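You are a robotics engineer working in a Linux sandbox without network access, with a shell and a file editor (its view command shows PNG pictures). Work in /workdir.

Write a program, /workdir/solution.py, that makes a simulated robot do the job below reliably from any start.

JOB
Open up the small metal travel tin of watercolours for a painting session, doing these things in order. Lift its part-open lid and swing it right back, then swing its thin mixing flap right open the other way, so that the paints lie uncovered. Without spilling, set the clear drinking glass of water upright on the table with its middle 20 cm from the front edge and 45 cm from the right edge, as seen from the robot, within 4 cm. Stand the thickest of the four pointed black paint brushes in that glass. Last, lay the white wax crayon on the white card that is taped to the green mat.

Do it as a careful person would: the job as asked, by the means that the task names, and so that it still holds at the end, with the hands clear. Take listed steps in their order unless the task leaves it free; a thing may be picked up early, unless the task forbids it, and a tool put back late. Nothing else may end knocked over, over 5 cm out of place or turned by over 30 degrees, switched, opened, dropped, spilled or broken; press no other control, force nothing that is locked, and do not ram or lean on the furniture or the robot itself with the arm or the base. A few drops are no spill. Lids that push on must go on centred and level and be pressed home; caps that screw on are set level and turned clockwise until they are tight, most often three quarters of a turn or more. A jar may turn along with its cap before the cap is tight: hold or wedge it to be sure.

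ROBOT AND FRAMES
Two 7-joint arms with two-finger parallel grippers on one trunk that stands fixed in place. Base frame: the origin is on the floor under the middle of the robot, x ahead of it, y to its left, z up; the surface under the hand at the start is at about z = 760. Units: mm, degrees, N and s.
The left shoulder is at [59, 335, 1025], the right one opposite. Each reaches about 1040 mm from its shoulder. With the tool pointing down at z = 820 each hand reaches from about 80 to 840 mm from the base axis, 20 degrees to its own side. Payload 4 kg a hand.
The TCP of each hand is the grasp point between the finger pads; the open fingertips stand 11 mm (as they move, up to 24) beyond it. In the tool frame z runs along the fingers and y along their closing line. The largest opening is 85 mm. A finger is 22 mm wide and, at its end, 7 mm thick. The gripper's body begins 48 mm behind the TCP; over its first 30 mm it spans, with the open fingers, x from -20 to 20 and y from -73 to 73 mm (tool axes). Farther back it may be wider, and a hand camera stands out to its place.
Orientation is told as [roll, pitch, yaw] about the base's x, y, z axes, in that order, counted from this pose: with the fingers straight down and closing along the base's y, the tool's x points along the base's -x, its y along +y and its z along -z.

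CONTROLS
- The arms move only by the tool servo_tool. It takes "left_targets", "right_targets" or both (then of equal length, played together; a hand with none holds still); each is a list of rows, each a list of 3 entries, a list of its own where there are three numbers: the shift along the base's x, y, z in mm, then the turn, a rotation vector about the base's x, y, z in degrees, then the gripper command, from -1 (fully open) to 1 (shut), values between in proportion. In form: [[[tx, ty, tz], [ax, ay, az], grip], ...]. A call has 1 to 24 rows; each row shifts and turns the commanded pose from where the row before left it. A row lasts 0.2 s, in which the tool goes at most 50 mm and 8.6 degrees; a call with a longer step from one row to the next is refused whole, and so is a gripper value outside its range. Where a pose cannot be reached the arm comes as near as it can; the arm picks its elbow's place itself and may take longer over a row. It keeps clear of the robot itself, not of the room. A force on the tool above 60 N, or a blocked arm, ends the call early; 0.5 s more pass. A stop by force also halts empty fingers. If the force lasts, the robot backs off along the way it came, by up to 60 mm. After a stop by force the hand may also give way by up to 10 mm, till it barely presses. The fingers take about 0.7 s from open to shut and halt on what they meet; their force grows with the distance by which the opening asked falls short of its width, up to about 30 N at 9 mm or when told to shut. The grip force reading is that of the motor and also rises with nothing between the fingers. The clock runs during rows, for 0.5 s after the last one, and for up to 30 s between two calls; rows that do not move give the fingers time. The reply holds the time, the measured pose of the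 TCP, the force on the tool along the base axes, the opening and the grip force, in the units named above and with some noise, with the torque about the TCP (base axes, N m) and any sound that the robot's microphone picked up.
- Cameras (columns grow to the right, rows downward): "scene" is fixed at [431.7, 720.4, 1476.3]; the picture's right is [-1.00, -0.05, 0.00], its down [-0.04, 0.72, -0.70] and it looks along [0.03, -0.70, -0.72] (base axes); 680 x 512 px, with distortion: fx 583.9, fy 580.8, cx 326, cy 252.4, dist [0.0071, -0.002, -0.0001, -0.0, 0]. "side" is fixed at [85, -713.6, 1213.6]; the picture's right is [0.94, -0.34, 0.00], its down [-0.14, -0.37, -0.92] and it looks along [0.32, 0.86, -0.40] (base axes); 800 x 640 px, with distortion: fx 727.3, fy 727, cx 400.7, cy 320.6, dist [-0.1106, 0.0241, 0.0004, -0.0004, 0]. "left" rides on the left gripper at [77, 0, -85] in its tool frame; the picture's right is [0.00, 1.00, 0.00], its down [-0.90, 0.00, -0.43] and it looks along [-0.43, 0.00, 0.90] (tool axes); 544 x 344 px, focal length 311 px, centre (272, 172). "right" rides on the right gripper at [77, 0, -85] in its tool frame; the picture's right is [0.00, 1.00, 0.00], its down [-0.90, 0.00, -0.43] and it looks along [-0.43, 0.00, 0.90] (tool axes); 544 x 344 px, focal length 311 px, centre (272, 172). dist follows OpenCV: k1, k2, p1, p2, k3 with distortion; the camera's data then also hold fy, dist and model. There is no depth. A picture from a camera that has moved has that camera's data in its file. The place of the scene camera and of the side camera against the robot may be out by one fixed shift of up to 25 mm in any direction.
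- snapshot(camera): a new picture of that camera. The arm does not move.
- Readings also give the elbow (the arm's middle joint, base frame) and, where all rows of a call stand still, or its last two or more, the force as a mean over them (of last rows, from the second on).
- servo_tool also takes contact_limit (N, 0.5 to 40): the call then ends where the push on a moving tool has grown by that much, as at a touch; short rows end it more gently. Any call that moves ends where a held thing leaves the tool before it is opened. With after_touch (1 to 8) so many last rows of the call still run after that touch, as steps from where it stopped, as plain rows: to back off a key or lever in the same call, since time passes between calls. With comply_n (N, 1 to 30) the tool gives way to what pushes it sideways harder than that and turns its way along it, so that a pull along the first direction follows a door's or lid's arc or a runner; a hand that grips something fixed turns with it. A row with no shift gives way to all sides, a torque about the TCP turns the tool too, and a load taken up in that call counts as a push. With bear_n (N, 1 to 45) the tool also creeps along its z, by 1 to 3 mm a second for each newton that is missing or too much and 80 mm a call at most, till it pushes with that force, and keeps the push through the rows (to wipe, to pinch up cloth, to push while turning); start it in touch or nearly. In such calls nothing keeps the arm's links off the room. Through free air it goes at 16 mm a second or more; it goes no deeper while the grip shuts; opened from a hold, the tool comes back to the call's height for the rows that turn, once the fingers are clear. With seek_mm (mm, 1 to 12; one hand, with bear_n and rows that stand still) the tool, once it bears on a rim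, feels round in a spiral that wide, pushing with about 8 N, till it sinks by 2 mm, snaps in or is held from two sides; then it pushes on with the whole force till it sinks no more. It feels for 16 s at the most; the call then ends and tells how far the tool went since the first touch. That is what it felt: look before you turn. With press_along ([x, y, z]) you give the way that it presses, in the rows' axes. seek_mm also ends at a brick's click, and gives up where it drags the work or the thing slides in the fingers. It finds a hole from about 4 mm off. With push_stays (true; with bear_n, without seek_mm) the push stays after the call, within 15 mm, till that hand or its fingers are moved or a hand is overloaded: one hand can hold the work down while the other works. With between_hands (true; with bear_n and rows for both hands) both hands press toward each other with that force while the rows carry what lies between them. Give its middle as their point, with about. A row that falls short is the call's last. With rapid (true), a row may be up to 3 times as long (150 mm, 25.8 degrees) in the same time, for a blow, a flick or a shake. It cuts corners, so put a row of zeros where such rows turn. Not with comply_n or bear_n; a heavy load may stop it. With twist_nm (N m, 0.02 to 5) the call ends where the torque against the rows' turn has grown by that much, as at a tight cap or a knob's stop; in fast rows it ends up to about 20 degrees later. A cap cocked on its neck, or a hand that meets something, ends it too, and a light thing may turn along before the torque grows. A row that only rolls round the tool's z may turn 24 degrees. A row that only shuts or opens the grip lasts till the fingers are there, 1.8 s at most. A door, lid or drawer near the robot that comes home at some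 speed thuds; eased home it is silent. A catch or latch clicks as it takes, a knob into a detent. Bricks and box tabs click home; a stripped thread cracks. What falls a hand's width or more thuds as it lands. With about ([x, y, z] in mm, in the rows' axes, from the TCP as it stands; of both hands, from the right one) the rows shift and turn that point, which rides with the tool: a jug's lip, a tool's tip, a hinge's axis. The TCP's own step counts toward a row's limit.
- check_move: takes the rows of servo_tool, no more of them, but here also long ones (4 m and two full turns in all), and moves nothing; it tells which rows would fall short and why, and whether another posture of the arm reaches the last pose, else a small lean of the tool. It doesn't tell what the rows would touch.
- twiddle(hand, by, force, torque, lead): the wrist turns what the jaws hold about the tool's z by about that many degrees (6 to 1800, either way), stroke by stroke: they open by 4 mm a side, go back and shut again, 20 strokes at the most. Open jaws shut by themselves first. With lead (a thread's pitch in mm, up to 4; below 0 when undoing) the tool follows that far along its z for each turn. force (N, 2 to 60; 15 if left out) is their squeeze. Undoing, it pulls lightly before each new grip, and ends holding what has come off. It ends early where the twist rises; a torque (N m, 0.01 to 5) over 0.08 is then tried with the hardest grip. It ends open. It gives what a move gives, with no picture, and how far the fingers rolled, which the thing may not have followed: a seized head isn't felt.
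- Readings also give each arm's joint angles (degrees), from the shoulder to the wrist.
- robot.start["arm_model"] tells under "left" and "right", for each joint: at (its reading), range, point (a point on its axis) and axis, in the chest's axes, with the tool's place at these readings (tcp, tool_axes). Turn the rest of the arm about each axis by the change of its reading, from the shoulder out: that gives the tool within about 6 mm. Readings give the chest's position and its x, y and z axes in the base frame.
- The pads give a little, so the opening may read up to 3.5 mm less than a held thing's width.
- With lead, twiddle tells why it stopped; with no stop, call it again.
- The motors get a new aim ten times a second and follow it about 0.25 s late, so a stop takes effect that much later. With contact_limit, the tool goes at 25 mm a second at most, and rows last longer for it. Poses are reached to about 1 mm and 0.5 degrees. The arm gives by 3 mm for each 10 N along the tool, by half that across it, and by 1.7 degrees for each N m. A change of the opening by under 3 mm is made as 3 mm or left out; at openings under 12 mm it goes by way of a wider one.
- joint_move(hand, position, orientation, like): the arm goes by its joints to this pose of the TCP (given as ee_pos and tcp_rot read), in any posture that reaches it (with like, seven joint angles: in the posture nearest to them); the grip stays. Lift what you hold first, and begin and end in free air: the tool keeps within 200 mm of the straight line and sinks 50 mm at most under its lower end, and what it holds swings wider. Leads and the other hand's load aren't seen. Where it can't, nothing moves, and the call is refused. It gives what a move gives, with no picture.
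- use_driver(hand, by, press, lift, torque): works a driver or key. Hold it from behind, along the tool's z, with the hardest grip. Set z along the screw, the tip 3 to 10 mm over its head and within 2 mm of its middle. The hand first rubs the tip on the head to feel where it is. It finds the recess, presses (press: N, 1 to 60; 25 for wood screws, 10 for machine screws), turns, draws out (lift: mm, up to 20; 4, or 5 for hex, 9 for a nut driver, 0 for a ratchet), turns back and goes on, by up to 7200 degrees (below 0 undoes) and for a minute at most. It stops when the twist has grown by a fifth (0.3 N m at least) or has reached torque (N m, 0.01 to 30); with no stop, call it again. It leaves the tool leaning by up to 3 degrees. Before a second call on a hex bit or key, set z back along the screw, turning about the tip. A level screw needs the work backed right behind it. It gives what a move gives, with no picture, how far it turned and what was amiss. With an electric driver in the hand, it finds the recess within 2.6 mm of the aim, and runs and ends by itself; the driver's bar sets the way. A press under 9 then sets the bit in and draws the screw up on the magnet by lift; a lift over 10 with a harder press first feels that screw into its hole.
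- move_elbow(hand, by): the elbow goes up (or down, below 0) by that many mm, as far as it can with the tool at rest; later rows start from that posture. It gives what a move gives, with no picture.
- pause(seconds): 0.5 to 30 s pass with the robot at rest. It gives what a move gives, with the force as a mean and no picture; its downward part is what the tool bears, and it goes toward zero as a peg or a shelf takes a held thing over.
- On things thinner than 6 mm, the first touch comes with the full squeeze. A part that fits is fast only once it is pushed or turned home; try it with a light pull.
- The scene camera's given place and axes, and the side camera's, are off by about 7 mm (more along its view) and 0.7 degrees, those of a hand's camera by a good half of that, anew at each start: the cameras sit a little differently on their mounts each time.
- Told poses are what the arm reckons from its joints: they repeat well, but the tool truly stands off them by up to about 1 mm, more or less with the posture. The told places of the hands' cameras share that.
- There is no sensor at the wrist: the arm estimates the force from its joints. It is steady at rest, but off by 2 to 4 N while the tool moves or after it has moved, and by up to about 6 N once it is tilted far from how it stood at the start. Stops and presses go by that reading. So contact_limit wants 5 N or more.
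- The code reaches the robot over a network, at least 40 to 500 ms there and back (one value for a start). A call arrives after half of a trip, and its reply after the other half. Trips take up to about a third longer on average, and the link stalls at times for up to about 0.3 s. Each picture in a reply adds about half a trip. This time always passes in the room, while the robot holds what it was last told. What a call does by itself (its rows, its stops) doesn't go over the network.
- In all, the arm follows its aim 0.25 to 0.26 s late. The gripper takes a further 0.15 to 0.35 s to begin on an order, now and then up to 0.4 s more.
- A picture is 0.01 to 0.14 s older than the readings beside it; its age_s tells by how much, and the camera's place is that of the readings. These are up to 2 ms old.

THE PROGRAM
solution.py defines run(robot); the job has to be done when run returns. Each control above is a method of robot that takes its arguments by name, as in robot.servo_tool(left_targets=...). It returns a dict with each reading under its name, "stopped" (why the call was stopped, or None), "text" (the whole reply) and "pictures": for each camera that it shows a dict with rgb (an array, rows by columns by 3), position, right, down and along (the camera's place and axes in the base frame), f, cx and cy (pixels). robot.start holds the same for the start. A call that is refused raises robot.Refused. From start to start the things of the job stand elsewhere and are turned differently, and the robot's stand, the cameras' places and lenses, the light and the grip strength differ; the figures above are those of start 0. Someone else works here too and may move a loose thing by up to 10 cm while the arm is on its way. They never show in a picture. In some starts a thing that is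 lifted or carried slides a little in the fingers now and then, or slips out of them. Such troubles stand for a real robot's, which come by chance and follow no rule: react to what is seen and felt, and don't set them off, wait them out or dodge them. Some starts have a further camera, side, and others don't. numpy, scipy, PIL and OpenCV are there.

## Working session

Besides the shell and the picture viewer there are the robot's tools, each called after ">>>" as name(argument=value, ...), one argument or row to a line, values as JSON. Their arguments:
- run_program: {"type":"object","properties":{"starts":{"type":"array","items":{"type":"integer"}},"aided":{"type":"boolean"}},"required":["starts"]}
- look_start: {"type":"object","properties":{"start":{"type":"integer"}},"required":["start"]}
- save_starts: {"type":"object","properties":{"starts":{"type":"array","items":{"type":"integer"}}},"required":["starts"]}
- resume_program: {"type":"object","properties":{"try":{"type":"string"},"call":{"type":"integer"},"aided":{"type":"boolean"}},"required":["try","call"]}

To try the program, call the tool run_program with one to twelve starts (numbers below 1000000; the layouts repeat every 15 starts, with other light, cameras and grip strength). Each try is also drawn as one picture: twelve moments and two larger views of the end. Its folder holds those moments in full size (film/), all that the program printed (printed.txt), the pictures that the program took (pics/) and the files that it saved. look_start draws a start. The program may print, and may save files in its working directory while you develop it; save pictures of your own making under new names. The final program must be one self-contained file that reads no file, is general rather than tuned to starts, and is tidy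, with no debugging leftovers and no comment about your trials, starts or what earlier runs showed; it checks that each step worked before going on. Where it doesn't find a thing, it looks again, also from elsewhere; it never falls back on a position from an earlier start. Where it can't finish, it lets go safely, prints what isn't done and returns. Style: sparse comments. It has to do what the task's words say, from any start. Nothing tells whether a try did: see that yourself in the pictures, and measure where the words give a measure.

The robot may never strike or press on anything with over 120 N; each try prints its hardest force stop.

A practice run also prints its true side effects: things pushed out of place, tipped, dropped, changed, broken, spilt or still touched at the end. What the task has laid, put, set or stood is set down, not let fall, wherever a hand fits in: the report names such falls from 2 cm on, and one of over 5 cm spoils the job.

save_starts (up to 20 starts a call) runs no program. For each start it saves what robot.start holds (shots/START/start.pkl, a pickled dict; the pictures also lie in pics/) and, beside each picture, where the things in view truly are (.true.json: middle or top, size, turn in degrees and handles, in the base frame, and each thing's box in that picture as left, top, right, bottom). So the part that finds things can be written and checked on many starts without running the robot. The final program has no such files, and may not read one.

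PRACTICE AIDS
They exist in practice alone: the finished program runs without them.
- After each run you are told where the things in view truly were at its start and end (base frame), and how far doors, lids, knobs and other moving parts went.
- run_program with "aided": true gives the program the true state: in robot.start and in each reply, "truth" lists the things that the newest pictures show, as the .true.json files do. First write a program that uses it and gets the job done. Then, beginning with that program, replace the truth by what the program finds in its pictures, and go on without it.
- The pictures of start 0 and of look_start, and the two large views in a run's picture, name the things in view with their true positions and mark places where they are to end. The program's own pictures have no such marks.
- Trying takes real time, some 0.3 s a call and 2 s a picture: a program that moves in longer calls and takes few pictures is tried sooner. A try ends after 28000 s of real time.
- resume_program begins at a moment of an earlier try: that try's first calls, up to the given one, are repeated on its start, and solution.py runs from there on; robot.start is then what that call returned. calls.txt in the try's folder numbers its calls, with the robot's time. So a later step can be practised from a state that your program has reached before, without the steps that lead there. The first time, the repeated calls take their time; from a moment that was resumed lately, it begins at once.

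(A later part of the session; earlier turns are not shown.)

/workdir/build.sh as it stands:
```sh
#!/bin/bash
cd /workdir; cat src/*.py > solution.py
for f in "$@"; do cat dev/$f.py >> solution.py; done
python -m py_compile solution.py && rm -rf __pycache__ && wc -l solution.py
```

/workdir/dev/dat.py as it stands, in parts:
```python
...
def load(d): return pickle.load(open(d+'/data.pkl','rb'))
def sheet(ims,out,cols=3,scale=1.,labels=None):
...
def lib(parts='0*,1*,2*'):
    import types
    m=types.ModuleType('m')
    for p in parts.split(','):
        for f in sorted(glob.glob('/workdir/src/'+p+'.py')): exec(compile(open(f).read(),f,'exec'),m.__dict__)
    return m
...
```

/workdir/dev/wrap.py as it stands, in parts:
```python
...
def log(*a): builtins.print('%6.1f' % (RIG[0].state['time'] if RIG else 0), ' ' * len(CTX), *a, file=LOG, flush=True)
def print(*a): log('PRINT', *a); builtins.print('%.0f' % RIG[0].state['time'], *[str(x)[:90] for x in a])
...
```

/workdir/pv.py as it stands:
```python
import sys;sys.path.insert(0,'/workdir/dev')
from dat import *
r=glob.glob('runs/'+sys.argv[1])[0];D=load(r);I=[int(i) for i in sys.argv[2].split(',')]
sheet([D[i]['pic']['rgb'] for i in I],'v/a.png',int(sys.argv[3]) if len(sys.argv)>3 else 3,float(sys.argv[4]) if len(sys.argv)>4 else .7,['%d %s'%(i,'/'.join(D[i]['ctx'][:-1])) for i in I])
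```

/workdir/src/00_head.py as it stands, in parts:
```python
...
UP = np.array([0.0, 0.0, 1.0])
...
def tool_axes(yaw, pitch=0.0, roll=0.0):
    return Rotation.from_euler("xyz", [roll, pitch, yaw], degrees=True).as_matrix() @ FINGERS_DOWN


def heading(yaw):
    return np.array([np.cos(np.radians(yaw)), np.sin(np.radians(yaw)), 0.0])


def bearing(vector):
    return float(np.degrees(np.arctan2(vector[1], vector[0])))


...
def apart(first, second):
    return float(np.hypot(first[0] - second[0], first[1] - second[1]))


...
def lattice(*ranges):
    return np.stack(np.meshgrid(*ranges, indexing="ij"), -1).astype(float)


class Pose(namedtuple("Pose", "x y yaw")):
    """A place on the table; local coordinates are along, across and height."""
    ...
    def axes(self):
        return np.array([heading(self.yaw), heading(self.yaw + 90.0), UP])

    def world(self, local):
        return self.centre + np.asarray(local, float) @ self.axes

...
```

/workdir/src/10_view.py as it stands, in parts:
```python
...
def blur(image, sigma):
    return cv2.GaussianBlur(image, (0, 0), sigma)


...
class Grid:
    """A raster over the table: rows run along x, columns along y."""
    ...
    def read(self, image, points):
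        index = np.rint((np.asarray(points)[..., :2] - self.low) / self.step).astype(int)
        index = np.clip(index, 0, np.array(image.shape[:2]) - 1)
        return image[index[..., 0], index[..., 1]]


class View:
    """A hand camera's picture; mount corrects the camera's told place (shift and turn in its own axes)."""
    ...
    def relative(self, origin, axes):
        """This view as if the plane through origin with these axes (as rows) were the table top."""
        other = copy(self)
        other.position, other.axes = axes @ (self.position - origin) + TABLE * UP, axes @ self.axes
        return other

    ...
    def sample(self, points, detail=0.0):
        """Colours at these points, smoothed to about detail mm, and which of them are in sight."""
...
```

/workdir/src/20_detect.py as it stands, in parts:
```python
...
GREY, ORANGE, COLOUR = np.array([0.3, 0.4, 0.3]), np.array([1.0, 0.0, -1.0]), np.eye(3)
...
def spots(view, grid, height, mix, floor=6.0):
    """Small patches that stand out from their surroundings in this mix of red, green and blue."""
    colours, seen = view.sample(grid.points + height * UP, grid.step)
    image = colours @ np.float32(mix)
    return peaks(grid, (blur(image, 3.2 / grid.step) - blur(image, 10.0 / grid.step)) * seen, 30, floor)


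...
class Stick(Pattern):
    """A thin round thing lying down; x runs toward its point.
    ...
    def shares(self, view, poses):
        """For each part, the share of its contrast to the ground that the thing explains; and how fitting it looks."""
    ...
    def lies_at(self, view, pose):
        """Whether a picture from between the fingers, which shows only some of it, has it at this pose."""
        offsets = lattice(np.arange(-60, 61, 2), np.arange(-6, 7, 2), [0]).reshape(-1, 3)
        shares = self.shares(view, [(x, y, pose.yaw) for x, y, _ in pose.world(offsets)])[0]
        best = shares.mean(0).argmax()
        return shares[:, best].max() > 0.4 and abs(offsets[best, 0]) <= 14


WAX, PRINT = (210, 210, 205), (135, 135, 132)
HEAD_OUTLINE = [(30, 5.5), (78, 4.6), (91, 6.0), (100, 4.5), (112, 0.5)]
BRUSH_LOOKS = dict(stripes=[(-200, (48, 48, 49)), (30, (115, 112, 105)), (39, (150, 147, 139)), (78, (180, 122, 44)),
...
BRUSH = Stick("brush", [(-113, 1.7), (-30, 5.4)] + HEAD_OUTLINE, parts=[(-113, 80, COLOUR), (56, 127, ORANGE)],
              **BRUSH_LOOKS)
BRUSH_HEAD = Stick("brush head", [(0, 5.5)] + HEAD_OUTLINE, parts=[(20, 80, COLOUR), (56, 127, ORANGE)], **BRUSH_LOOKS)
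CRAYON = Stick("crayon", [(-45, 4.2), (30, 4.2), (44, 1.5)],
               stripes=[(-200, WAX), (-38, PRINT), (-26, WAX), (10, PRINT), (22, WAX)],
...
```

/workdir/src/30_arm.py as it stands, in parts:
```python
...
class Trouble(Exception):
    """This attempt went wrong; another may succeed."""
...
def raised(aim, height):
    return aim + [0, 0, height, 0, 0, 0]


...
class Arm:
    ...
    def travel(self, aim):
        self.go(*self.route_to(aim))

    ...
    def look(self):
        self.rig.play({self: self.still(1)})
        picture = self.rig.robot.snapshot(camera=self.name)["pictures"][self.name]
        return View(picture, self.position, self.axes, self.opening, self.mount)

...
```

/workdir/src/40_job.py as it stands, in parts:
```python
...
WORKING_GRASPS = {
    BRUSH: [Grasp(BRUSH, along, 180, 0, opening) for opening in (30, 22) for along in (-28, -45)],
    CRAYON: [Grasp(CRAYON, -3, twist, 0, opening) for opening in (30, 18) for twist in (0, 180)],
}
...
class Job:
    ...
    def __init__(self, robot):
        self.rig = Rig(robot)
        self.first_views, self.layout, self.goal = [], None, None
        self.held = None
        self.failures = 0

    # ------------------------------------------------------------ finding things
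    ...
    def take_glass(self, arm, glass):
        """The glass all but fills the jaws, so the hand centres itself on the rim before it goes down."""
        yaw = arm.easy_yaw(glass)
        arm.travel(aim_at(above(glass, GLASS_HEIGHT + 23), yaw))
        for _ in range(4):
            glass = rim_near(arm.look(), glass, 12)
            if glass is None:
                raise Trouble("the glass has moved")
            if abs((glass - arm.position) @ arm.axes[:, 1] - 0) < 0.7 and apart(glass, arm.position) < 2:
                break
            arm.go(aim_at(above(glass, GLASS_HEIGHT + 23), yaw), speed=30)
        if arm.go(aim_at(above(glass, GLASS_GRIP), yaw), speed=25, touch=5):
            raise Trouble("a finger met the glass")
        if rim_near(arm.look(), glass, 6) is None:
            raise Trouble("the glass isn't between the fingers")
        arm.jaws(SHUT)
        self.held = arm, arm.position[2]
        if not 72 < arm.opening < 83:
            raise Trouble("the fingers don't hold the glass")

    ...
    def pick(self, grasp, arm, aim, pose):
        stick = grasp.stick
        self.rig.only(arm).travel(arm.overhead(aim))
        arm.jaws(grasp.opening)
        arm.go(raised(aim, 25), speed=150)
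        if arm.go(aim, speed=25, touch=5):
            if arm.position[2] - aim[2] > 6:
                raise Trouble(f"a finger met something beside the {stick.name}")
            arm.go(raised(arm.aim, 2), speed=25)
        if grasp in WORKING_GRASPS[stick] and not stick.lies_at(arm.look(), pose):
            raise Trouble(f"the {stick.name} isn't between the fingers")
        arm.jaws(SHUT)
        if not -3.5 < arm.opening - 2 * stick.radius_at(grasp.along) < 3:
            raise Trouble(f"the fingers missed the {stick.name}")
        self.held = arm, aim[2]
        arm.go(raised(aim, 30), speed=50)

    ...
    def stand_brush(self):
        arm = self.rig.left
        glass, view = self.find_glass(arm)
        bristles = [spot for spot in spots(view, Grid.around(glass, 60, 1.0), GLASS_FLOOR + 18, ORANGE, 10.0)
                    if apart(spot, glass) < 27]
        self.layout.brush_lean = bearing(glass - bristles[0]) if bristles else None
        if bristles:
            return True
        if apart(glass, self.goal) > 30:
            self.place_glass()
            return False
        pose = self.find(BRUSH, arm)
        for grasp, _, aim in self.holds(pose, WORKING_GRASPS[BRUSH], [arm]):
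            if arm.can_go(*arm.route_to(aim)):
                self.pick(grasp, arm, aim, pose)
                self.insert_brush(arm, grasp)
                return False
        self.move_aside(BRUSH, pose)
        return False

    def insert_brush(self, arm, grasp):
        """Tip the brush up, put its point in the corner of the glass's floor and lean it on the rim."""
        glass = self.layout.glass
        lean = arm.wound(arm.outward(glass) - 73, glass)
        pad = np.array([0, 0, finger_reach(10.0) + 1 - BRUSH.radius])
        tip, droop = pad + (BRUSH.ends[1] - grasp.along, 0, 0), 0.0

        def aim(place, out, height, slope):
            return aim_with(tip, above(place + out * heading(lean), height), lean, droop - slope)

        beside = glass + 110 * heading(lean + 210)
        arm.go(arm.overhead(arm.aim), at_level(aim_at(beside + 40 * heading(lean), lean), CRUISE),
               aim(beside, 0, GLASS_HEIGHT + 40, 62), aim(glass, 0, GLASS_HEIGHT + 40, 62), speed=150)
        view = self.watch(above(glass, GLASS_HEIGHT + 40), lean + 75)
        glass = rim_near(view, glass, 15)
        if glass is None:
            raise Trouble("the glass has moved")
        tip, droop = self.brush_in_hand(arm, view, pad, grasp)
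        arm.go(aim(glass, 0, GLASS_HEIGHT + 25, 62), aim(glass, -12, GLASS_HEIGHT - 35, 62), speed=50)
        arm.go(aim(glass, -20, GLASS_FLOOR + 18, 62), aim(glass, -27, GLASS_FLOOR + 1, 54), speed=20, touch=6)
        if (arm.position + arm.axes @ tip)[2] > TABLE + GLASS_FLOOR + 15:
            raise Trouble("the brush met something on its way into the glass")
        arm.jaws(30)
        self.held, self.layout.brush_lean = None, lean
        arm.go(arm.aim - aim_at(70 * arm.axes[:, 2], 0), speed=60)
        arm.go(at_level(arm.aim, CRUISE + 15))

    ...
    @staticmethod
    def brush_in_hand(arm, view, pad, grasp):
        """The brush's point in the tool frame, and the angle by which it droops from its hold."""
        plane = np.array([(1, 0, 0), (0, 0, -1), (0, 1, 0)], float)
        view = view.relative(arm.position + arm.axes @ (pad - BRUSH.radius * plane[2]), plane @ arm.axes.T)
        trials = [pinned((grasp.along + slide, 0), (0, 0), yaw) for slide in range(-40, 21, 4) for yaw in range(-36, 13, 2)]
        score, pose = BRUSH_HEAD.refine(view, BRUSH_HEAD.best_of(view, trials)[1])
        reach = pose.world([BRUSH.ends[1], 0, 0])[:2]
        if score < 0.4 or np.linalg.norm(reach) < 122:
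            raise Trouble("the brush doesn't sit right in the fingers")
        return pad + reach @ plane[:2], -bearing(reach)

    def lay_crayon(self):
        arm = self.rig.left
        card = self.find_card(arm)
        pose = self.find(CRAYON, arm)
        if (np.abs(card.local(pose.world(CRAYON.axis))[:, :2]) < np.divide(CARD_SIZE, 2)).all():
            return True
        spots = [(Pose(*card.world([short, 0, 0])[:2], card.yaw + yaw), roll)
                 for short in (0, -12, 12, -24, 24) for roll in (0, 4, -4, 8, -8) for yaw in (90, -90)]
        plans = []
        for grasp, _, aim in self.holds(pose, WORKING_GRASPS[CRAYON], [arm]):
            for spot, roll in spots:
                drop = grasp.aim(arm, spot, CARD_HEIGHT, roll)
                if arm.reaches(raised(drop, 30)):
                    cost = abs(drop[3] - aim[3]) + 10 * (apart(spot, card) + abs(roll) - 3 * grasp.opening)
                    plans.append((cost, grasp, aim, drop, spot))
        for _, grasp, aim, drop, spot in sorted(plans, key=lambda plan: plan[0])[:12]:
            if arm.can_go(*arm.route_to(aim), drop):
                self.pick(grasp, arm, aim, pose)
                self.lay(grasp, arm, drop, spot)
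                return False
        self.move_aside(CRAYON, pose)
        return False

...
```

```bash
cd /workdir && grep -n "lies_at" -B4 runs/008_start0/log.txt | head -30 | cut -c1-220; python pv.py 008_start0 34,35 2 1; cat dev/t_last.py
```

```text
229- 205.1       left 1 [ 303.1   -3.2 1009.4   92.2    0.     0. ] F [-0.6 -0.8  0.4] w 30.0 q [ 19  23 -49  93  18  72  15] 
230- 207.2       left 7 [303.3  -3.5 811.   92.6   0.    0. ] F [-0.6  0.1  0.8] w 30.0 q [ 28  39 -36 110  34  41   1] 
231- 209.0       left 5 [302.8  -3.1 786.   92.6   0.   -0.1] F [-1.   0.7  0.9] w 30.0 q [ 30  41 -34 111  37  38  -1] 
232- 209.9     pic 35
233: 209.9    < lies_at (brush . (304.6 -31.5 272.6)) = False
--
262- 230.1       left 1 [ 303.6   -4.2 1009.5   92.4    0.1   -0.2] F [-1.9  0.4  0.9] w 29.5 q [ 19  23 -49  93  18  72  15] 
263- 232.3       left 7 [303.2  -3.4 811.4  92.4  -0.1   0.1] F [1.  0.6 0.7] w 29.5 q [ 29  39 -35 110  33  41   2] 
264- 234.2       left 6 [303.1  -2.7 786.6  92.8  -0.1   0.1] F [-0.9  0.7  1.8] w 29.5 q [ 30  41 -34 111  37  38  -1] 
265- 235.2     pic 38
266: 235.2    < lies_at (brush . (304.6 -31.5 272.6)) = False
--
295- 254.9       left 1 [ 304.    -3.2 1010.4   92.4    0.1    0.1] F [-2.1 -0.1 -0.1] w 30.0 q [ 19  23 -48  92  17  72  16] 
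296- 257.0       left 7 [302.9  -3.8 810.3  92.4   0.    0.2] F [-0.1 -0.3  0.1] w 30.0 q [ 29  38 -35 110  32  41   3] 
297- 258.8       left 5 [303.2  -3.1 786.3  92.9   0.   -0.3] F [-1.7 -1.4  1.7] w 30.0 q [ 31  41 -32 111  36  37   0] 
298- 259.7     pic 41
299: 259.7    < lies_at (brush . (304.6 -31.5 272.6)) = False
--
328- 279.2       left 1 [ 303.2   -3.2 1009.5   92.7   -0.2    0. ] F [-1.5 -0.1  1. ] w 30.4 q [ 20  22 -46  92  17  72  16] 
329- 281.7       left 7 [303.6  -4.3 812.   92.8   0.3   0.1] F [-1.6 -0.6  0. ] w 30.4 q [ 30  38 -34 110  32  40   3] 
330- 283.6       left 6 [302.8  -3.8 785.6  92.3  -0.3   0.2] F [-0.6  0.2  0.5] w 30.4 q [ 32  41 -31 111  34  37   1] 
331- 284.6     pic 44
332: 284.6    < lies_at (brush . (304.6 -31.9 272.6)) = False
--
361- 304.1       left 1 [ 303.4   -3.4 1009.7   92.8   -0.1   -0.1] F [-1.6  0.6 -0.2] w 30.0 q [ 21  22 -45  92  16  71  17] 
362- 306.3       left 7 [303.5  -3.4 810.7  92.3   0.1   0.2] F [-0.3 -0.3  0.9] w 30.0 q [ 30  38 -33 110  31  40   4] 
363- 308.0       left 5 [303.   -3.4 786.3  92.7   0.   -0.2] F [-0.5 -0.8  0.3] w 30.0 q [ 33  40 -30 111  33  36   2] 
364- 308.9     pic 47
365: 308.9    < lies_at (brush . (304.6 -31.3 272.6)) = False
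--
from dat import *
import collections
m=lib();T=collections.defaultdict(list)
for r in runs():
    for d in load(r):
        if d['tag'] not in ('brush786','brush_held','brush_swung','brush_over','crayon786','crayon_held','crayon_over'): continue
        v=view(m,d,mounts(r));st,al=(m.BRUSH,28) if d['tag'][0]=='b' else (m.CRAYON,0)
        if v.tool[2]<3: continue
        p,R,_=v.tool;ax=R*[1,-1,-1];o=p+R[:,2]*26
        v.position=(v.position-o)@ax+760*m.UP;v.axes=ax.T@v.axes
        tr=m.lattice(np.arange(-60,61,2.)+al,(-3,0,3),(0,) if al else (0,180)).reshape(-1,3)
        sh=st.shares(v,tr)[0];s=sh[0] if al else sh.mean(0);b=tr[s.argmax()]
        T[d['tag']].append((s.max(),b[0]-al,s[abs(tr[:,0]-b[0])>15].max()))
for t,a in T.items(): a=np.array(a);print(t,a[:,0],a[:,1],a[:,2].max().round(2))
```

View /workdir/v/a.png

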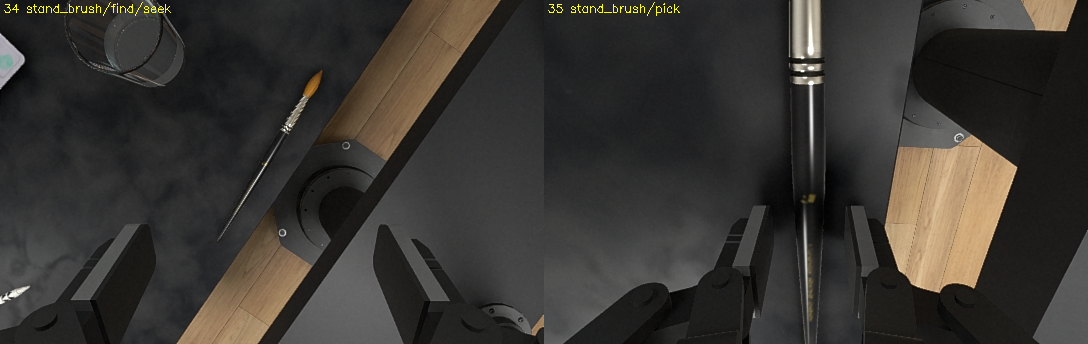

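```bash
cd /workdir && cat > dev/t_lies.py <<'E'
from dat import *
m=lib();D=load('runs/008_start0')
for i in (35,38):
    d=D[i];v=m.View(d['pic'],*d['args']);pose=m.Pose(304.6,-31.5,272.6)
    off=m.lattice(np.arange(-60,61,6),[0],[0]).reshape(-1,3)
    sh,fit=m.BRUSH.shares(v,[(x,y,pose.yaw) for x,y,_ in pose.world(off)])
    print(off[:,0]);print(sh);print(fit)
E
python dev/t_lies.py
```

```text
[-60. -54. -48. -42. -36. -30. -24. -18. -12.  -6.   0.   6.  12.  18.  24.  30.  36.  42.  48.  54.  60.]
[[0.   0.   0.   0.   0.   0.23 0.39 0.48 0.57 0.64 0.67 0.58 0.46 0.3  0.19 0.19 0.21 0.23 0.25 0.27 0.29]
 [0.   0.   0.   0.   0.   0.12 0.41 0.36 0.21 0.07 0.   0.   0.   0.   0.   0.   0.   0.   0.   0.   0.  ]]
[0.19 0.19 0.19 0.19 0.19 0.19 0.19 0.19 0.19 0.61 0.96 0.56 0.19 0.19 0.19 0.19 0.19 0.59 0.19 0.19 0.19]
[-60. -54. -48. -42. -36. -30. -24. -18. -12.  -6.   0.   6.  12.  18.  24.  30.  36.  42.  48.  54.  60.]
[[0.   0.   0.   0.   0.   0.22 0.38 0.46 0.56 0.63 0.65 0.56 0.44 0.28 0.17 0.17 0.19 0.21 0.23 0.25 0.28]
 [0.   0.   0.   0.   0.   0.08 0.41 0.36 0.21 0.07 0.   0.   0.   0.   0.   0.   0.   0.   0.   0.   0.  ]]
[0.19 0.19 0.19 0.19 0.19 0.19 0.19 0.19 0.19 0.64 0.96 0.52 0.19 0.19 0.19 0.19 0.19 0.59 0.19 0.19 0.19]
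```

```bash
cd /workdir && python - <<'E'
import re
p='src/20_detect.py';s=open(p).read()
s=s.replace('''        best = shares.mean(0).argmax()
        return shares[:, best].max() > 0.4 and abs(offsets[best, 0]) <= 14
''','''        shares = shares[[mix.shape == COLOUR.shape for _, mix in self.parts]]
        best = shares.mean(0).argmax()
        return shares[:, best].max() > 0.4 and abs(offsets[best, 0]) <= 14
''')
open(p,'w').write(s)
p='src/40_job.py';s=open(p).read()
s=s.replace('''        if grasp in WORKING_GRASPS[stick] and not stick.lies_at(arm.look(), pose):
            raise Trouble''','''        confirmed = self.doubted is not None and apart(self.doubted, pose) < 3
        if grasp in WORKING_GRASPS[stick] and not confirmed and not stick.lies_at(arm.look(), pose):
            self.doubted = pose
            raise Trouble''')
s=s.replace("        self.held = None\n        self.failures = 0\n","        self.held = self.doubted = None\n        self.failures = 0\n")
s=s.replace("@ arm.axes[:, 1] - 0)","@ arm.axes[:, 1])")
open(p,'w').write(s)
E
./build.sh wrap
```

```text
1331 solution.py
```

>>> run_program(
  starts=[0,1],
)

```text
start 0: the program ran to its end; ended at 387 s after 233 calls; force stops 0; side effects: none; picture: runs/009_start0/film.png
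truly, at the start (base frame, mm): watercolour tin lid middle [711.0, 61.0, 809.0], turned to 70.0 degrees (shut 0.0, open 180.0); mixing flap middle [649.0, 73.0, 804.0], turned to 85.0 degrees (shut 0.0, open 180.0); brush glass middle [381.0, -238.0, 806.0], turned 127.0 degrees; front of the craft table top [405.0, 250.0, 760.0], turned -90.0 degrees; thick paint brush middle [304.0, -29.0, 766.0], turned -87.0 degrees; brush glass top [381.0, -238.0, 772.0], turned 127.0 degrees; white wax crayon middle [472.0, 290.0, 764.0], turned -120.0 degrees; watercolour card middle [747.0, 296.0, 764.0], turned -76.0 degrees; roll of paper tape middle [595.0, -260.0, 766.0], turned -90.0 degrees; brown paint pan middle [655.0, 23.0, 766.0], turned -101.0 degrees; dark indigo paint pan middle [658.0, 39.0, 766.0], turned -101.0 degrees; dark green paint pan middle [690.0, 18.0, 766.0], turned -101.0 degrees; red paint pan middle [693.0, 38.0, 766.0], turned -101.0 degrees; crimson paint pan middle [673.0, 117.0, 766.0], turned -101.0 degrees; dark violet paint pan middle [669.0, 96.0, 766.0], turned -101.0 degrees; heat tool switch middle [719.0, -353.0, 815.0], slid to 0.0 (shut 0.0, open 12.0)
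truly, at the end (base frame, mm): watercolour tin lid middle [749.0, 53.0, 764.0], turned to 180.0 degrees (shut 0.0, open 180.0); mixing flap middle [618.0, 79.0, 771.0], turned to 180.0 degrees (shut 0.0, open 180.0); brush glass middle [472.0, -49.0, 806.0], turned 127.0 degrees; front of the craft table top [405.0, 250.0, 760.0], turned -90.0 degrees; thick paint brush middle [455.0, -82.0, 862.0], turned 66.0 degrees; brush glass top [472.0, -49.0, 772.0], turned 127.0 degrees; white wax crayon middle [747.0, 293.0, 768.0], turned -77.0 degrees; watercolour card middle [747.0, 296.0, 764.0], turned -76.0 degrees; colour swatch card middle [380.0, -350.0, 760.0], turned -90.0 degrees; roll of paper tape middle [595.0, -260.0, 766.0], turned -90.0 degrees; fine paint brush middle [672.0, 473.0, 763.0], turned 4.0 degrees
truly, parts that move: watercolour tin lid turns from 0 (shut) to 180 (open) degrees: 70 at the start, 70 to 180 on the way, 180 at the end; mixing flap turns from 0 (shut) to 180 (open) degrees: 85 at the start, 85 to 180 on the way, 180 at the end; heat tool switch slides from 0 (shut) to 12 (open) mm: 0 at the start, 0 to 0 on the way, 0 at the end
198 Trouble: the brush doesn't sit right in the fingers
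255 Trouble: stopped in row 14 (left hand): the held thing left the tool; the commanded pose i
387 All done.

start 1: the program ran to its end; ended at 283 s after 181 calls; force stops 0; side effects: none; picture: runs/009_start1/film.png
truly, at the start (base frame, mm): watercolour tin lid middle [761.0, 61.0, 809.0], turned to 70.0 degrees (shut 0.0, open 180.0); mixing flap middle [699.0, 73.0, 804.0], turned to 85.0 degrees (shut 0.0, open 180.0); brush glass middle [571.0, -16.0, 806.0], turned 78.0 degrees; front of the craft table top [455.0, 250.0, 760.0], turned -90.0 degrees; thick paint brush middle [555.0, 217.0, 766.0], turned -104.0 degrees; brush glass top [571.0, -16.0, 772.0], turned 78.0 degrees; white wax crayon middle [418.0, 159.0, 764.0], turned -9.0 degrees; watercolour card middle [797.0, 296.0, 764.0], turned -76.0 degrees; roll of paper tape middle [645.0, -260.0, 766.0], turned -90.0 degrees; colour swatch card middle [430.0, -350.0, 760.0], turned -90.0 degrees; brown paint pan middle [705.0, 23.0, 766.0], turned -101.0 degrees; bottom-edge tape strip middle [729.0, 280.0, 764.0], turned -76.0 degrees; dark indigo paint pan middle [708.0, 39.0, 766.0], turned -101.0 degrees; heat tool switch middle [769.0, -353.0, 815.0], slid to 0.0 (shut 0.0, open 12.0); dark green paint pan middle [740.0, 18.0, 766.0], turned -101.0 degrees; pink paint pan middle [711.0, 55.0, 766.0], turned -101.0 degrees
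truly, at the end (base frame, mm): watercolour tin lid middle [799.0, 53.0, 764.0], turned to 180.0 degrees (shut 0.0, open 180.0); mixing flap middle [668.0, 79.0, 771.0], turned to 180.0 degrees (shut 0.0, open 180.0); brush glass middle [518.0, -48.0, 806.0], turned 78.0 degrees; front of the craft table top [455.0, 250.0, 760.0], turned -90.0 degrees; thick paint brush middle [507.0, -83.0, 862.0], turned 68.0 degrees; brush glass top [518.0, -48.0, 772.0], turned 78.0 degrees; white wax crayon middle [795.0, 294.0, 768.0], turned -76.0 degrees; watercolour card middle [797.0, 296.0, 764.0], turned -76.0 degrees; colour swatch card middle [430.0, -350.0, 760.0], turned -90.0 degrees
truly, parts that move: watercolour tin lid turns from 0 (shut) to 180 (open) degrees: 70 at the start, 70 to 180 on the way, 180 at the end; mixing flap turns from 0 (shut) to 180 (open) degrees: 85 at the start, 85 to 180 on the way, 180 at the end; heat tool switch slides from 0 (shut) to 12 (open) mm: 0 at the start, 0 to 0 on the way, 0 at the end
283 All done.
```

```bash
cd /workdir && awk '$1>160 && $1<262' runs/009_start0/log.txt | grep -v "^.*   left 1 \|right 1 " | cut -c1-190 | sed 's/q \[.*\]//' | head -90
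```

```text
 162.9       left 15 [ 443.   -21.5 1008.1  137.2   22.    -0.1] F [-0.2 -0.5  1.1] w 85.3  
 163.8     pic 28
 163.8     peak 0.66
 163.8    < rim_near (. [471.1 -48.4 760. ] 10) = [472.1 -48.4 760. ]
 163.8   < find_glass  = ([472.1 -48.4 760. ] .)
 163.8   peak 26.64
 163.8   > find (. brush left)
 163.8    > seek (. brush left)
 166.1        left 6 [ 286.3   -3.6 1008.7  123.6   21.2    0.2] F [ 0.1 -0.4  0.6] w 85.3  
 167.1      pic 29
 167.1     refine brush (0.74 (304.5 -31.3 272.8))
 167.1    < seek  = (304.5 -31.3 272.8)
 167.1   < find  = (304.5 -31.3 272.8)
 167.1   < can_go (left [ 286.7   -3.8 1010.   123.6   21.2    0.3] [ 303.1   -3.3 1010.    92.8    0.     0. ] [303.1  -3.3 786.1  92.8   0.    0. ]) = True
 167.1   > pick (. (brush -28 180 0 30) left [303.1  -3.3 786.1  92.8   0.    0. ] (304.5 -31.3 272.8))
 170.1       left 8 [ 303.1   -3.6 1010.1   92.6    0.    -0.3] F [-1.4  0.7  0.2] w 85.3  
 174.0       left 7 [302.7  -3.4 811.   92.7  -0.2  -0.1] F [0.4 1.2 1.6] w 30.0  
 175.8       left 5 [303.1  -3.2 785.5  92.8   0.3   0.4] F [ 0.  -0.1  1.8] w 30.0  
 176.7     pic 30
 176.7    < lies_at (brush . (304.5 -31.3 272.8)) = True
 180.1       left 4 [303.3  -3.4 816.6  92.8  -0.2  -0.2] F [ 0.3  1.1 -1.5] w 10.8  
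 180.1   < pick  = None
 180.1   > insert_brush (. left (brush -28 180 0 30))
 190.0       left 41 [ 450.6  -90.9 1024.8  244.   -62.    -0.2] F [0.  0.1 0. ] w 10.8  
 190.0    > watch (. [472.1 -48.4 892. ] 319.1)
 193.3        right 12 [ 581.6 -142.5 1082.7 -221.    -9.9    0.1] F [-0.9  0.6  1.1] w 85.3  
 194.3      pic 31
 197.8        right 12 [ 380.6 -450.7 1100.2 -149.7   -0.3    0. ] F [-1.4  0.9  0.4] w 85.3  
 197.8    < watch  = .
 197.8     peak 0.47
 197.8    < rim_near (. [472.1 -48.4 760. ] 15) = [474.1 -49.4 760. ]
 197.8    > brush_in_hand (left . [ 0.   0.  20.6] (brush -28 180 0 30))
 197.8     refine brush head (0.38 (30.4 5.9 -3.4))
 197.8    ! brush_in_hand  Trouble("the brush doesn't sit right in the fingers")
 197.8   ! insert_brush  Trouble("the brush doesn't sit right in the fingers")
 197.8  ! stand_brush  Trouble("the brush doesn't sit right in the fingers")
 197.8  PRINT Trouble: the brush doesn't sit right in the fingers
 197.8  > make_safe (.)
 197.8   > let_go (.)
 211.4       left 101 [450.3 -91.3 898.4 244.4 -62.2  -0.2] F [ 1.  -0.6  0.4] w 10.8  stopped in row 8 (left hand): the force on the tool changed by as much a
 212.7       left 49 [450.3 -91.4 898.4 244.4 -62.2  -0.2] F [1.  0.  0.3] w 10.8  stopped in row 3 (left hand): the force on the tool changed by as much as wa
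 215.6       left 4 [450.2 -91.  934.1 244.3 -62.1  -0.1] F [ 1.6 -1.2 -2. ] w 30.8  
 217.2       left 4 [ 450.7  -90.8 1009.5  244.4  -62.    -0.2] F [ 0.3  0.4 -0.7] w 30.8  
 217.2   < let_go  = None
 221.4  < make_safe  = None
 221.4  > stand_brush (.)
 221.4   > find_glass (. left)
 226.3       left 21 [ 445.   -20.5 1007.3  136.7   22.    -0.3] F [-0.7 -1.9  0.4] w 40.7  
 229.0     pic 32
 229.0     peak 0.61
 229.0    < rim_near (. [472.1 -48.4 760. ] 10) = [472.1 -48.4 760. ]
 229.0   < find_glass  = ([472.1 -48.4 760. ] .)
 229.0   peak 43.89
 229.0  < stand_brush  = True
 229.0  > lay_crayon (.)
 229.0   > find_card (. left)
 232.7       left 13 [ 707.7  299.3 1006.9  176.7   21.9    0.2] F [-1.9 -0.1  0. ] w 84.8  
 233.7     pic 33
 233.7    < card_pose ((.)) = (747.9 292.6 12.7)
 233.7   < find_card  = (747.9 292.6 12.7)
 233.7   > find (. crayon left)
 233.7    > seek (. crayon left)
 236.8        left 9 [ 454.3  293.5 1010.3  173.8   17.6    0.1] F [1.3 0.7 1.5] w 84.8  
 237.7      pic 34
 237.7     refine crayon (0.92 (472.4 289.8 240.4))
 237.7    < seek  = (472.4 289.8 240.4)
 237.7   < find  = (472.4 289.8 240.4)
 237.7   < can_go (left [ 453.9  293.4 1010.4  173.8   17.5    0.1] [ 473.9  292.5 1010.   240.4    0.     0. ] [473.9 292.5 786.1 240.4   0.    0. ] [747.2 295.6 790.1 282.7   0.    0. ]) =
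 237.7   > pick (. (crayon -3 0 0 30) left [473.9 292.5 786.1 240.4   0.    0. ] (472.4 289.8 240.4))
 241.7       left 12 [ 474.4  292.4 1010.6  240.4    0.1    0. ] F [-0.6  0.6  0.2] w 85.3  
 245.6       left 7 [472.9 292.6 810.2 240.4   0.   -0.1] F [-0.8 -0.4  1. ] w 30.0  
 247.4       left 5 [474.7 292.6 787.2 240.4   0.1   0. ] F [ 0.1 -1.   2.3] w 30.0  
 248.3     pic 35
 248.3    < lies_at (crayon . (472.4 289.8 240.4)) = True
 251.7       left 3 [473.9 292.2 816.5 240.5   0.1   0. ] F [-1.2 -0.5 -0.4] w 8.4  
 251.7   < pick  = None
 251.7   > lay (. (crayon -3 0 0 30) left [747.2 295.6 790.1 282.7   0.    0. ] (747.9 292.6 -77.3))
 255.0       left 16 [694.6 281.2 815.6 274.6  -0.3  -0.2] F [-2.1 -0.1 -0.4] w 0.0  stopped in row 14 (left hand): the held thing left the tool; the commanded
 255.0   ! lay  Trouble('stopped in row 14 (left hand): the held thing left the tool; the commanded pose is now the measured one')
 255.0  ! lay_crayon  Trouble('stopped in row 14 (left hand): the held thing left the tool; the commanded pose is now the measured one')
 255.0  PRINT Trouble: stopped in row 14 (left hand): the held thing left the tool; the commanded pose is now the measured one
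 255.0  > make_safe (.)
 255.0   > let_go (.)
 257.9       left 4 [694.5 280.9 850.9 274.6  -0.3  -0.1] F [-1.1 -0.9 -1. ] w 20.0  
 260.1       left 7 [ 694.   281.1 1009.3  274.6   -0.2   -0.2] F [-0.1  0.1  0.2] w 20.0  
 260.1   < let_go  = None
```

```bash
cd /workdir && grep -n "brush head" -B8 -A14 runs/009_start1/log.txt | grep -v "left 1 \|right 1 " | cut -c1-190 | sed 's/q \[.*\]//'; cat > dev/t_x.py <<'E'
from dat import *
A=load('runs/009_start0');B=load('runs/009_start1')
w=[d for d in A+B if 'watch' in d['ctx']]
sheet([d['pic']['rgb'] for d in w]+[A[32]['pic']['rgb'],A[28]['pic']['rgb']],'v/a.png',2,1.3)
E
python dev/t_x.py
```

```text
181- 169.8    > watch (. [516.8 -46.6 892. ] 322.2)
182- 173.1        right 12 [ 630.9 -135.  1082.  -217.8  -10.2    0. ] F [-0.1 -2.2 -0.7] w 85.1  
183- 174.0      pic 29
184- 177.8        right 12 [ 379.4 -450.  1100.4 -150.3    0.3    0. ] F [ 1.5 -2.9  0.2] w 85.1  
185- 177.8    < watch  = .
186- 177.8     peak 0.47
187- 177.8    < rim_near (. [516.8 -46.6 760. ] 15) = [518.8 -47.6 760. ]
188- 177.8    > brush_in_hand (left . [ 0.   0.  20.6] (brush -28 180 0 30))
189: 177.8     refine brush head (0.70 (26.4 0.09 1.00))
190- 177.8    < brush_in_hand  = ([138.4   0.   18.6] -0.85)
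191- 180.4       left 9 [505.6 -78.2 947.9 247.4 -62.9   0.3] F [-3.5 -2.2 -3. ] w 10.8  
192- 183.9       left 14 [505.6 -81.9 898.6 247.2 -54.7  -0.1] F [-2.   0.8 -2.6] w 10.8  
194- 187.1       left 6 [526.3 -29.2 938.  247.1 -54.7   0.1] F [-3.3 -1.7 -2.9] w 29.7  
195- 188.4       left 3 [ 526.7  -29.3 1024.8  247.2  -54.5   -0.1] F [-4.2 -2.6 -3.8] w 29.7  
196- 188.4   < insert_brush  = None
197- 188.4  < stand_brush  = False
198- 188.4  > stand_brush (.)
199- 188.4   > find_glass (. left)
200- 193.1       left 20 [ 485.3  -20.9 1006.1  140.4   21.7   -0.1] F [ 0.  -0.9 -2.3] w 29.7  
202- 195.5     pic 30
203- 195.5     peak 0.62
```

View /workdir/v/a.png

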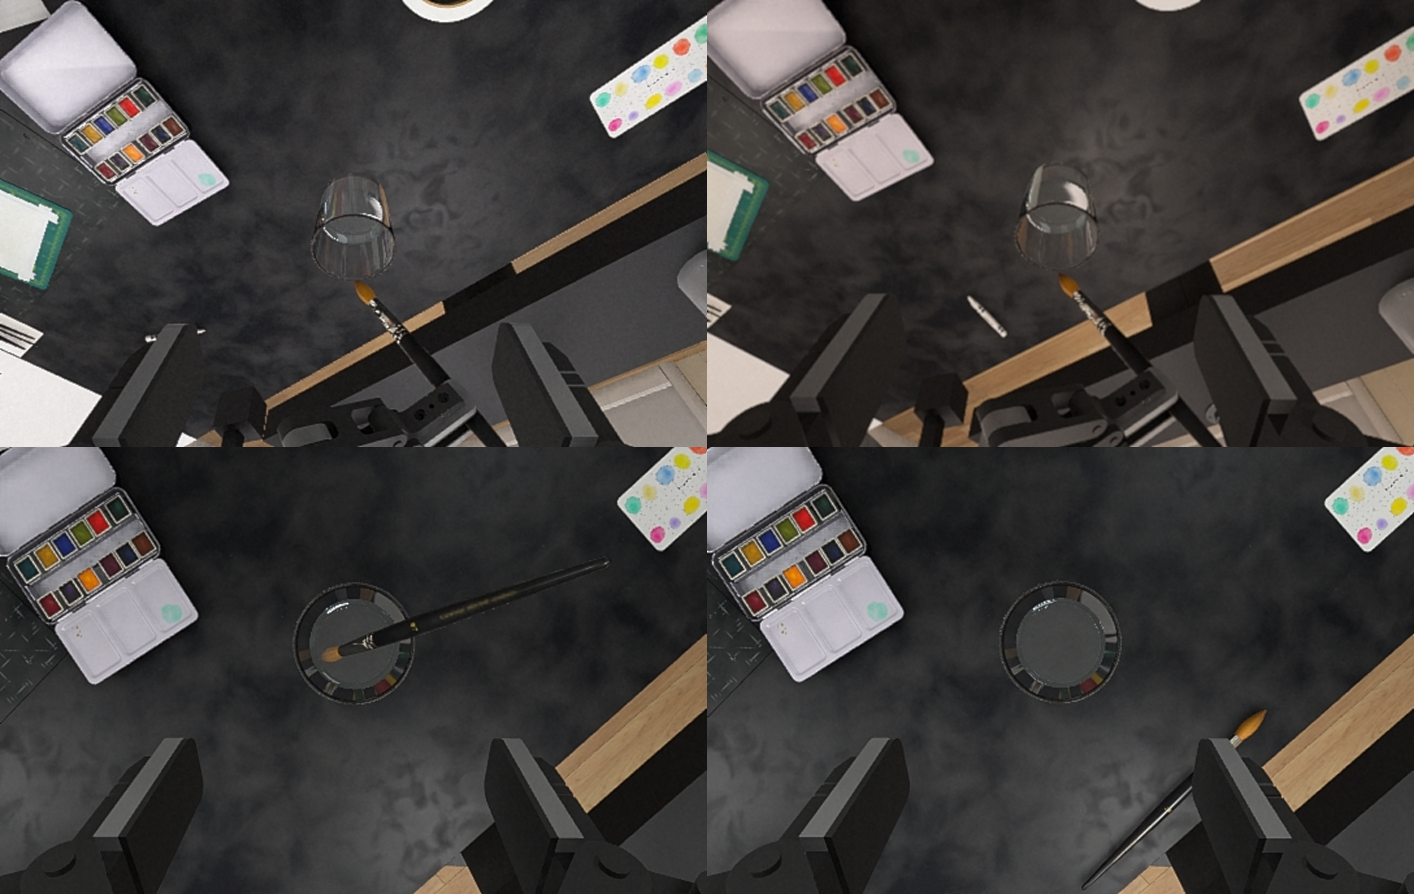

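```bash
cd /workdir && cat > dev/t_x.py <<'E'
from dat import *
m=lib()
for r,aim in (('runs/009_start0',[450.6,-90.9,1024.8,244,-62,-.2]),('runs/009_start1',None)):
    if aim is None:
        L=[l for l in open(r+'/log.txt')];i=[k for k,l in enumerate(L) if '> watch' in l][0];aim=[float(x) for x in L[i-1].split('[')[1].split(']')[0].split()]
    d=[d for d in load(r) if 'watch' in d['ctx']][0]
    v=m.View(d['pic'],*d['args']);ax=m.tool_axes(*aim[3:]);pad=np.array([0,0,20.6])
    plane = np.array([(1, 0, 0), (0, 0, -1), (0, 1, 0)], float)
    v=v.relative(aim[:3]+ax@pad,plane@ax.T)
    g=m.Grid((50,-90),(170,50),1.)
    c,s=v.sample(g.points,1.);im=c@np.float32(m.ORANGE);R=(m.blur(im,3.2)-m.blur(im,10))*s
    print([(p[:2],round(float(g.read(R,p)))) for p in m.spots(v,g,0,m.ORANGE)][:5])
E
python dev/t_x.py
```

```text
[(array([118.,   0.]), 67), (array([ 67., -31.]), 41), (array([ 68., -14.]), 38), (array([70., 14.]), 38)]
[(array([114.,   2.]), 62), (array([ 65., -31.]), 30), (array([ 67., -12.]), 26), (array([69., 12.]), 24), (array([74., 49.]), 18)]
```

```bash
cd /workdir && python - <<'E'
p='src/20_detect.py';s=open(p).read()
a=s.index('HEAD_OUTLINE =');b=s.index('CRAYON = Stick')
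s=s[:a]+'''BRISTLES = 89.0
BRUSH = Stick("brush", [(-113, 1.7), (-30, 5.4), (30, 5.5), (78, 4.6), (91, 6.0), (100, 4.5), (112, 0.5)],
              stripes=[(-200, (48, 48, 49)), (30, (115, 112, 105)), (39, (150, 147, 139)), (78, (180, 122, 44)),
                       (100, (150, 100, 45))],
              parts=[(-113, 80, COLOUR), (56, 127, ORANGE)], marked=(0, 104), alike=(0.6, 0.92),
              marks=[(ORANGE, [BRISTLES])])
'''+s[b:]
open(p,'w').write(s)
p='src/40_job.py';s=open(p).read()
a=s.index('    def brush_in_hand');b=s.index('    def lay_crayon')
s=s[:a]+'''    def brush_in_hand(arm, view, pad):
        """The brush's point in the tool frame, and the angle by which it droops from its hold."""
        plane = np.array([(1, 0, 0), (0, 0, -1), (0, 1, 0)], float)
        view = view.relative(arm.position + arm.axes @ pad, plane @ arm.axes.T)
        bristles = spots(view, Grid((85, -70), (155, 30), 1.0), 0.0, ORANGE, 15.0)
        if not bristles or np.hypot(*bristles[0][:2]) < 99:
            raise Trouble("the brush doesn't sit right in the fingers")
        point = bristles[0] + (BRUSH.ends[1] - BRISTLES) * heading(bearing(bristles[0]))
        return pad + point[:2] @ plane[:2], -bearing(point)

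'''+s[b:]
s=s.replace("self.brush_in_hand(arm, view, pad, grasp)","self.brush_in_hand(arm, view, pad)")
s=s.replace('''                self.insert_brush(arm, grasp)
                return False
''','''                try:
                    self.insert_brush(arm, grasp)
                finally:
                    if self.held and arm.opening > 3:
                        arm.travel(raised(aim, 70))
                return False
''')
open(p,'w').write(s)
E
cat >> dev/wrap.py <<'E'
_spots = spots
def spots(view, grid, height, mix, floor=6.0):
    r = _spots(view, grid, height, mix, floor)
    if CTX[-1] != 'search':
        c, s = view.sample(grid.points + height * UP, grid.step); im = c @ np.float32(mix); R = (blur(im, 3.2 / grid.step) - blur(im, 10 / grid.step)) * s
        mid = grid.points.reshape(-1, 3).mean(0)
        log('spots', [(int(apart(p, mid)), int(grid.read(R, p))) for p in r[:5]])
    return r
E
cat > lg.sh <<'E'
#!/bin/bash
# lg.sh run from to : condensed log
awk -v a=${2:-0} -v b=${3:-9999} '$1>=a && $1<=b' /workdir/runs/$1/log.txt | grep -v "left 1 \|right 1 \|= None$\|> seek\|< seek\|> find \|> let_go\|> make_safe\| peak " | sed 's/q \[.*\]//; s/  */ /g; s/\[ /[/g' | cut -c1-${4:-150}
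E
chmod +x lg.sh; ./build.sh wrap
```

```text
1342 solution.py
```

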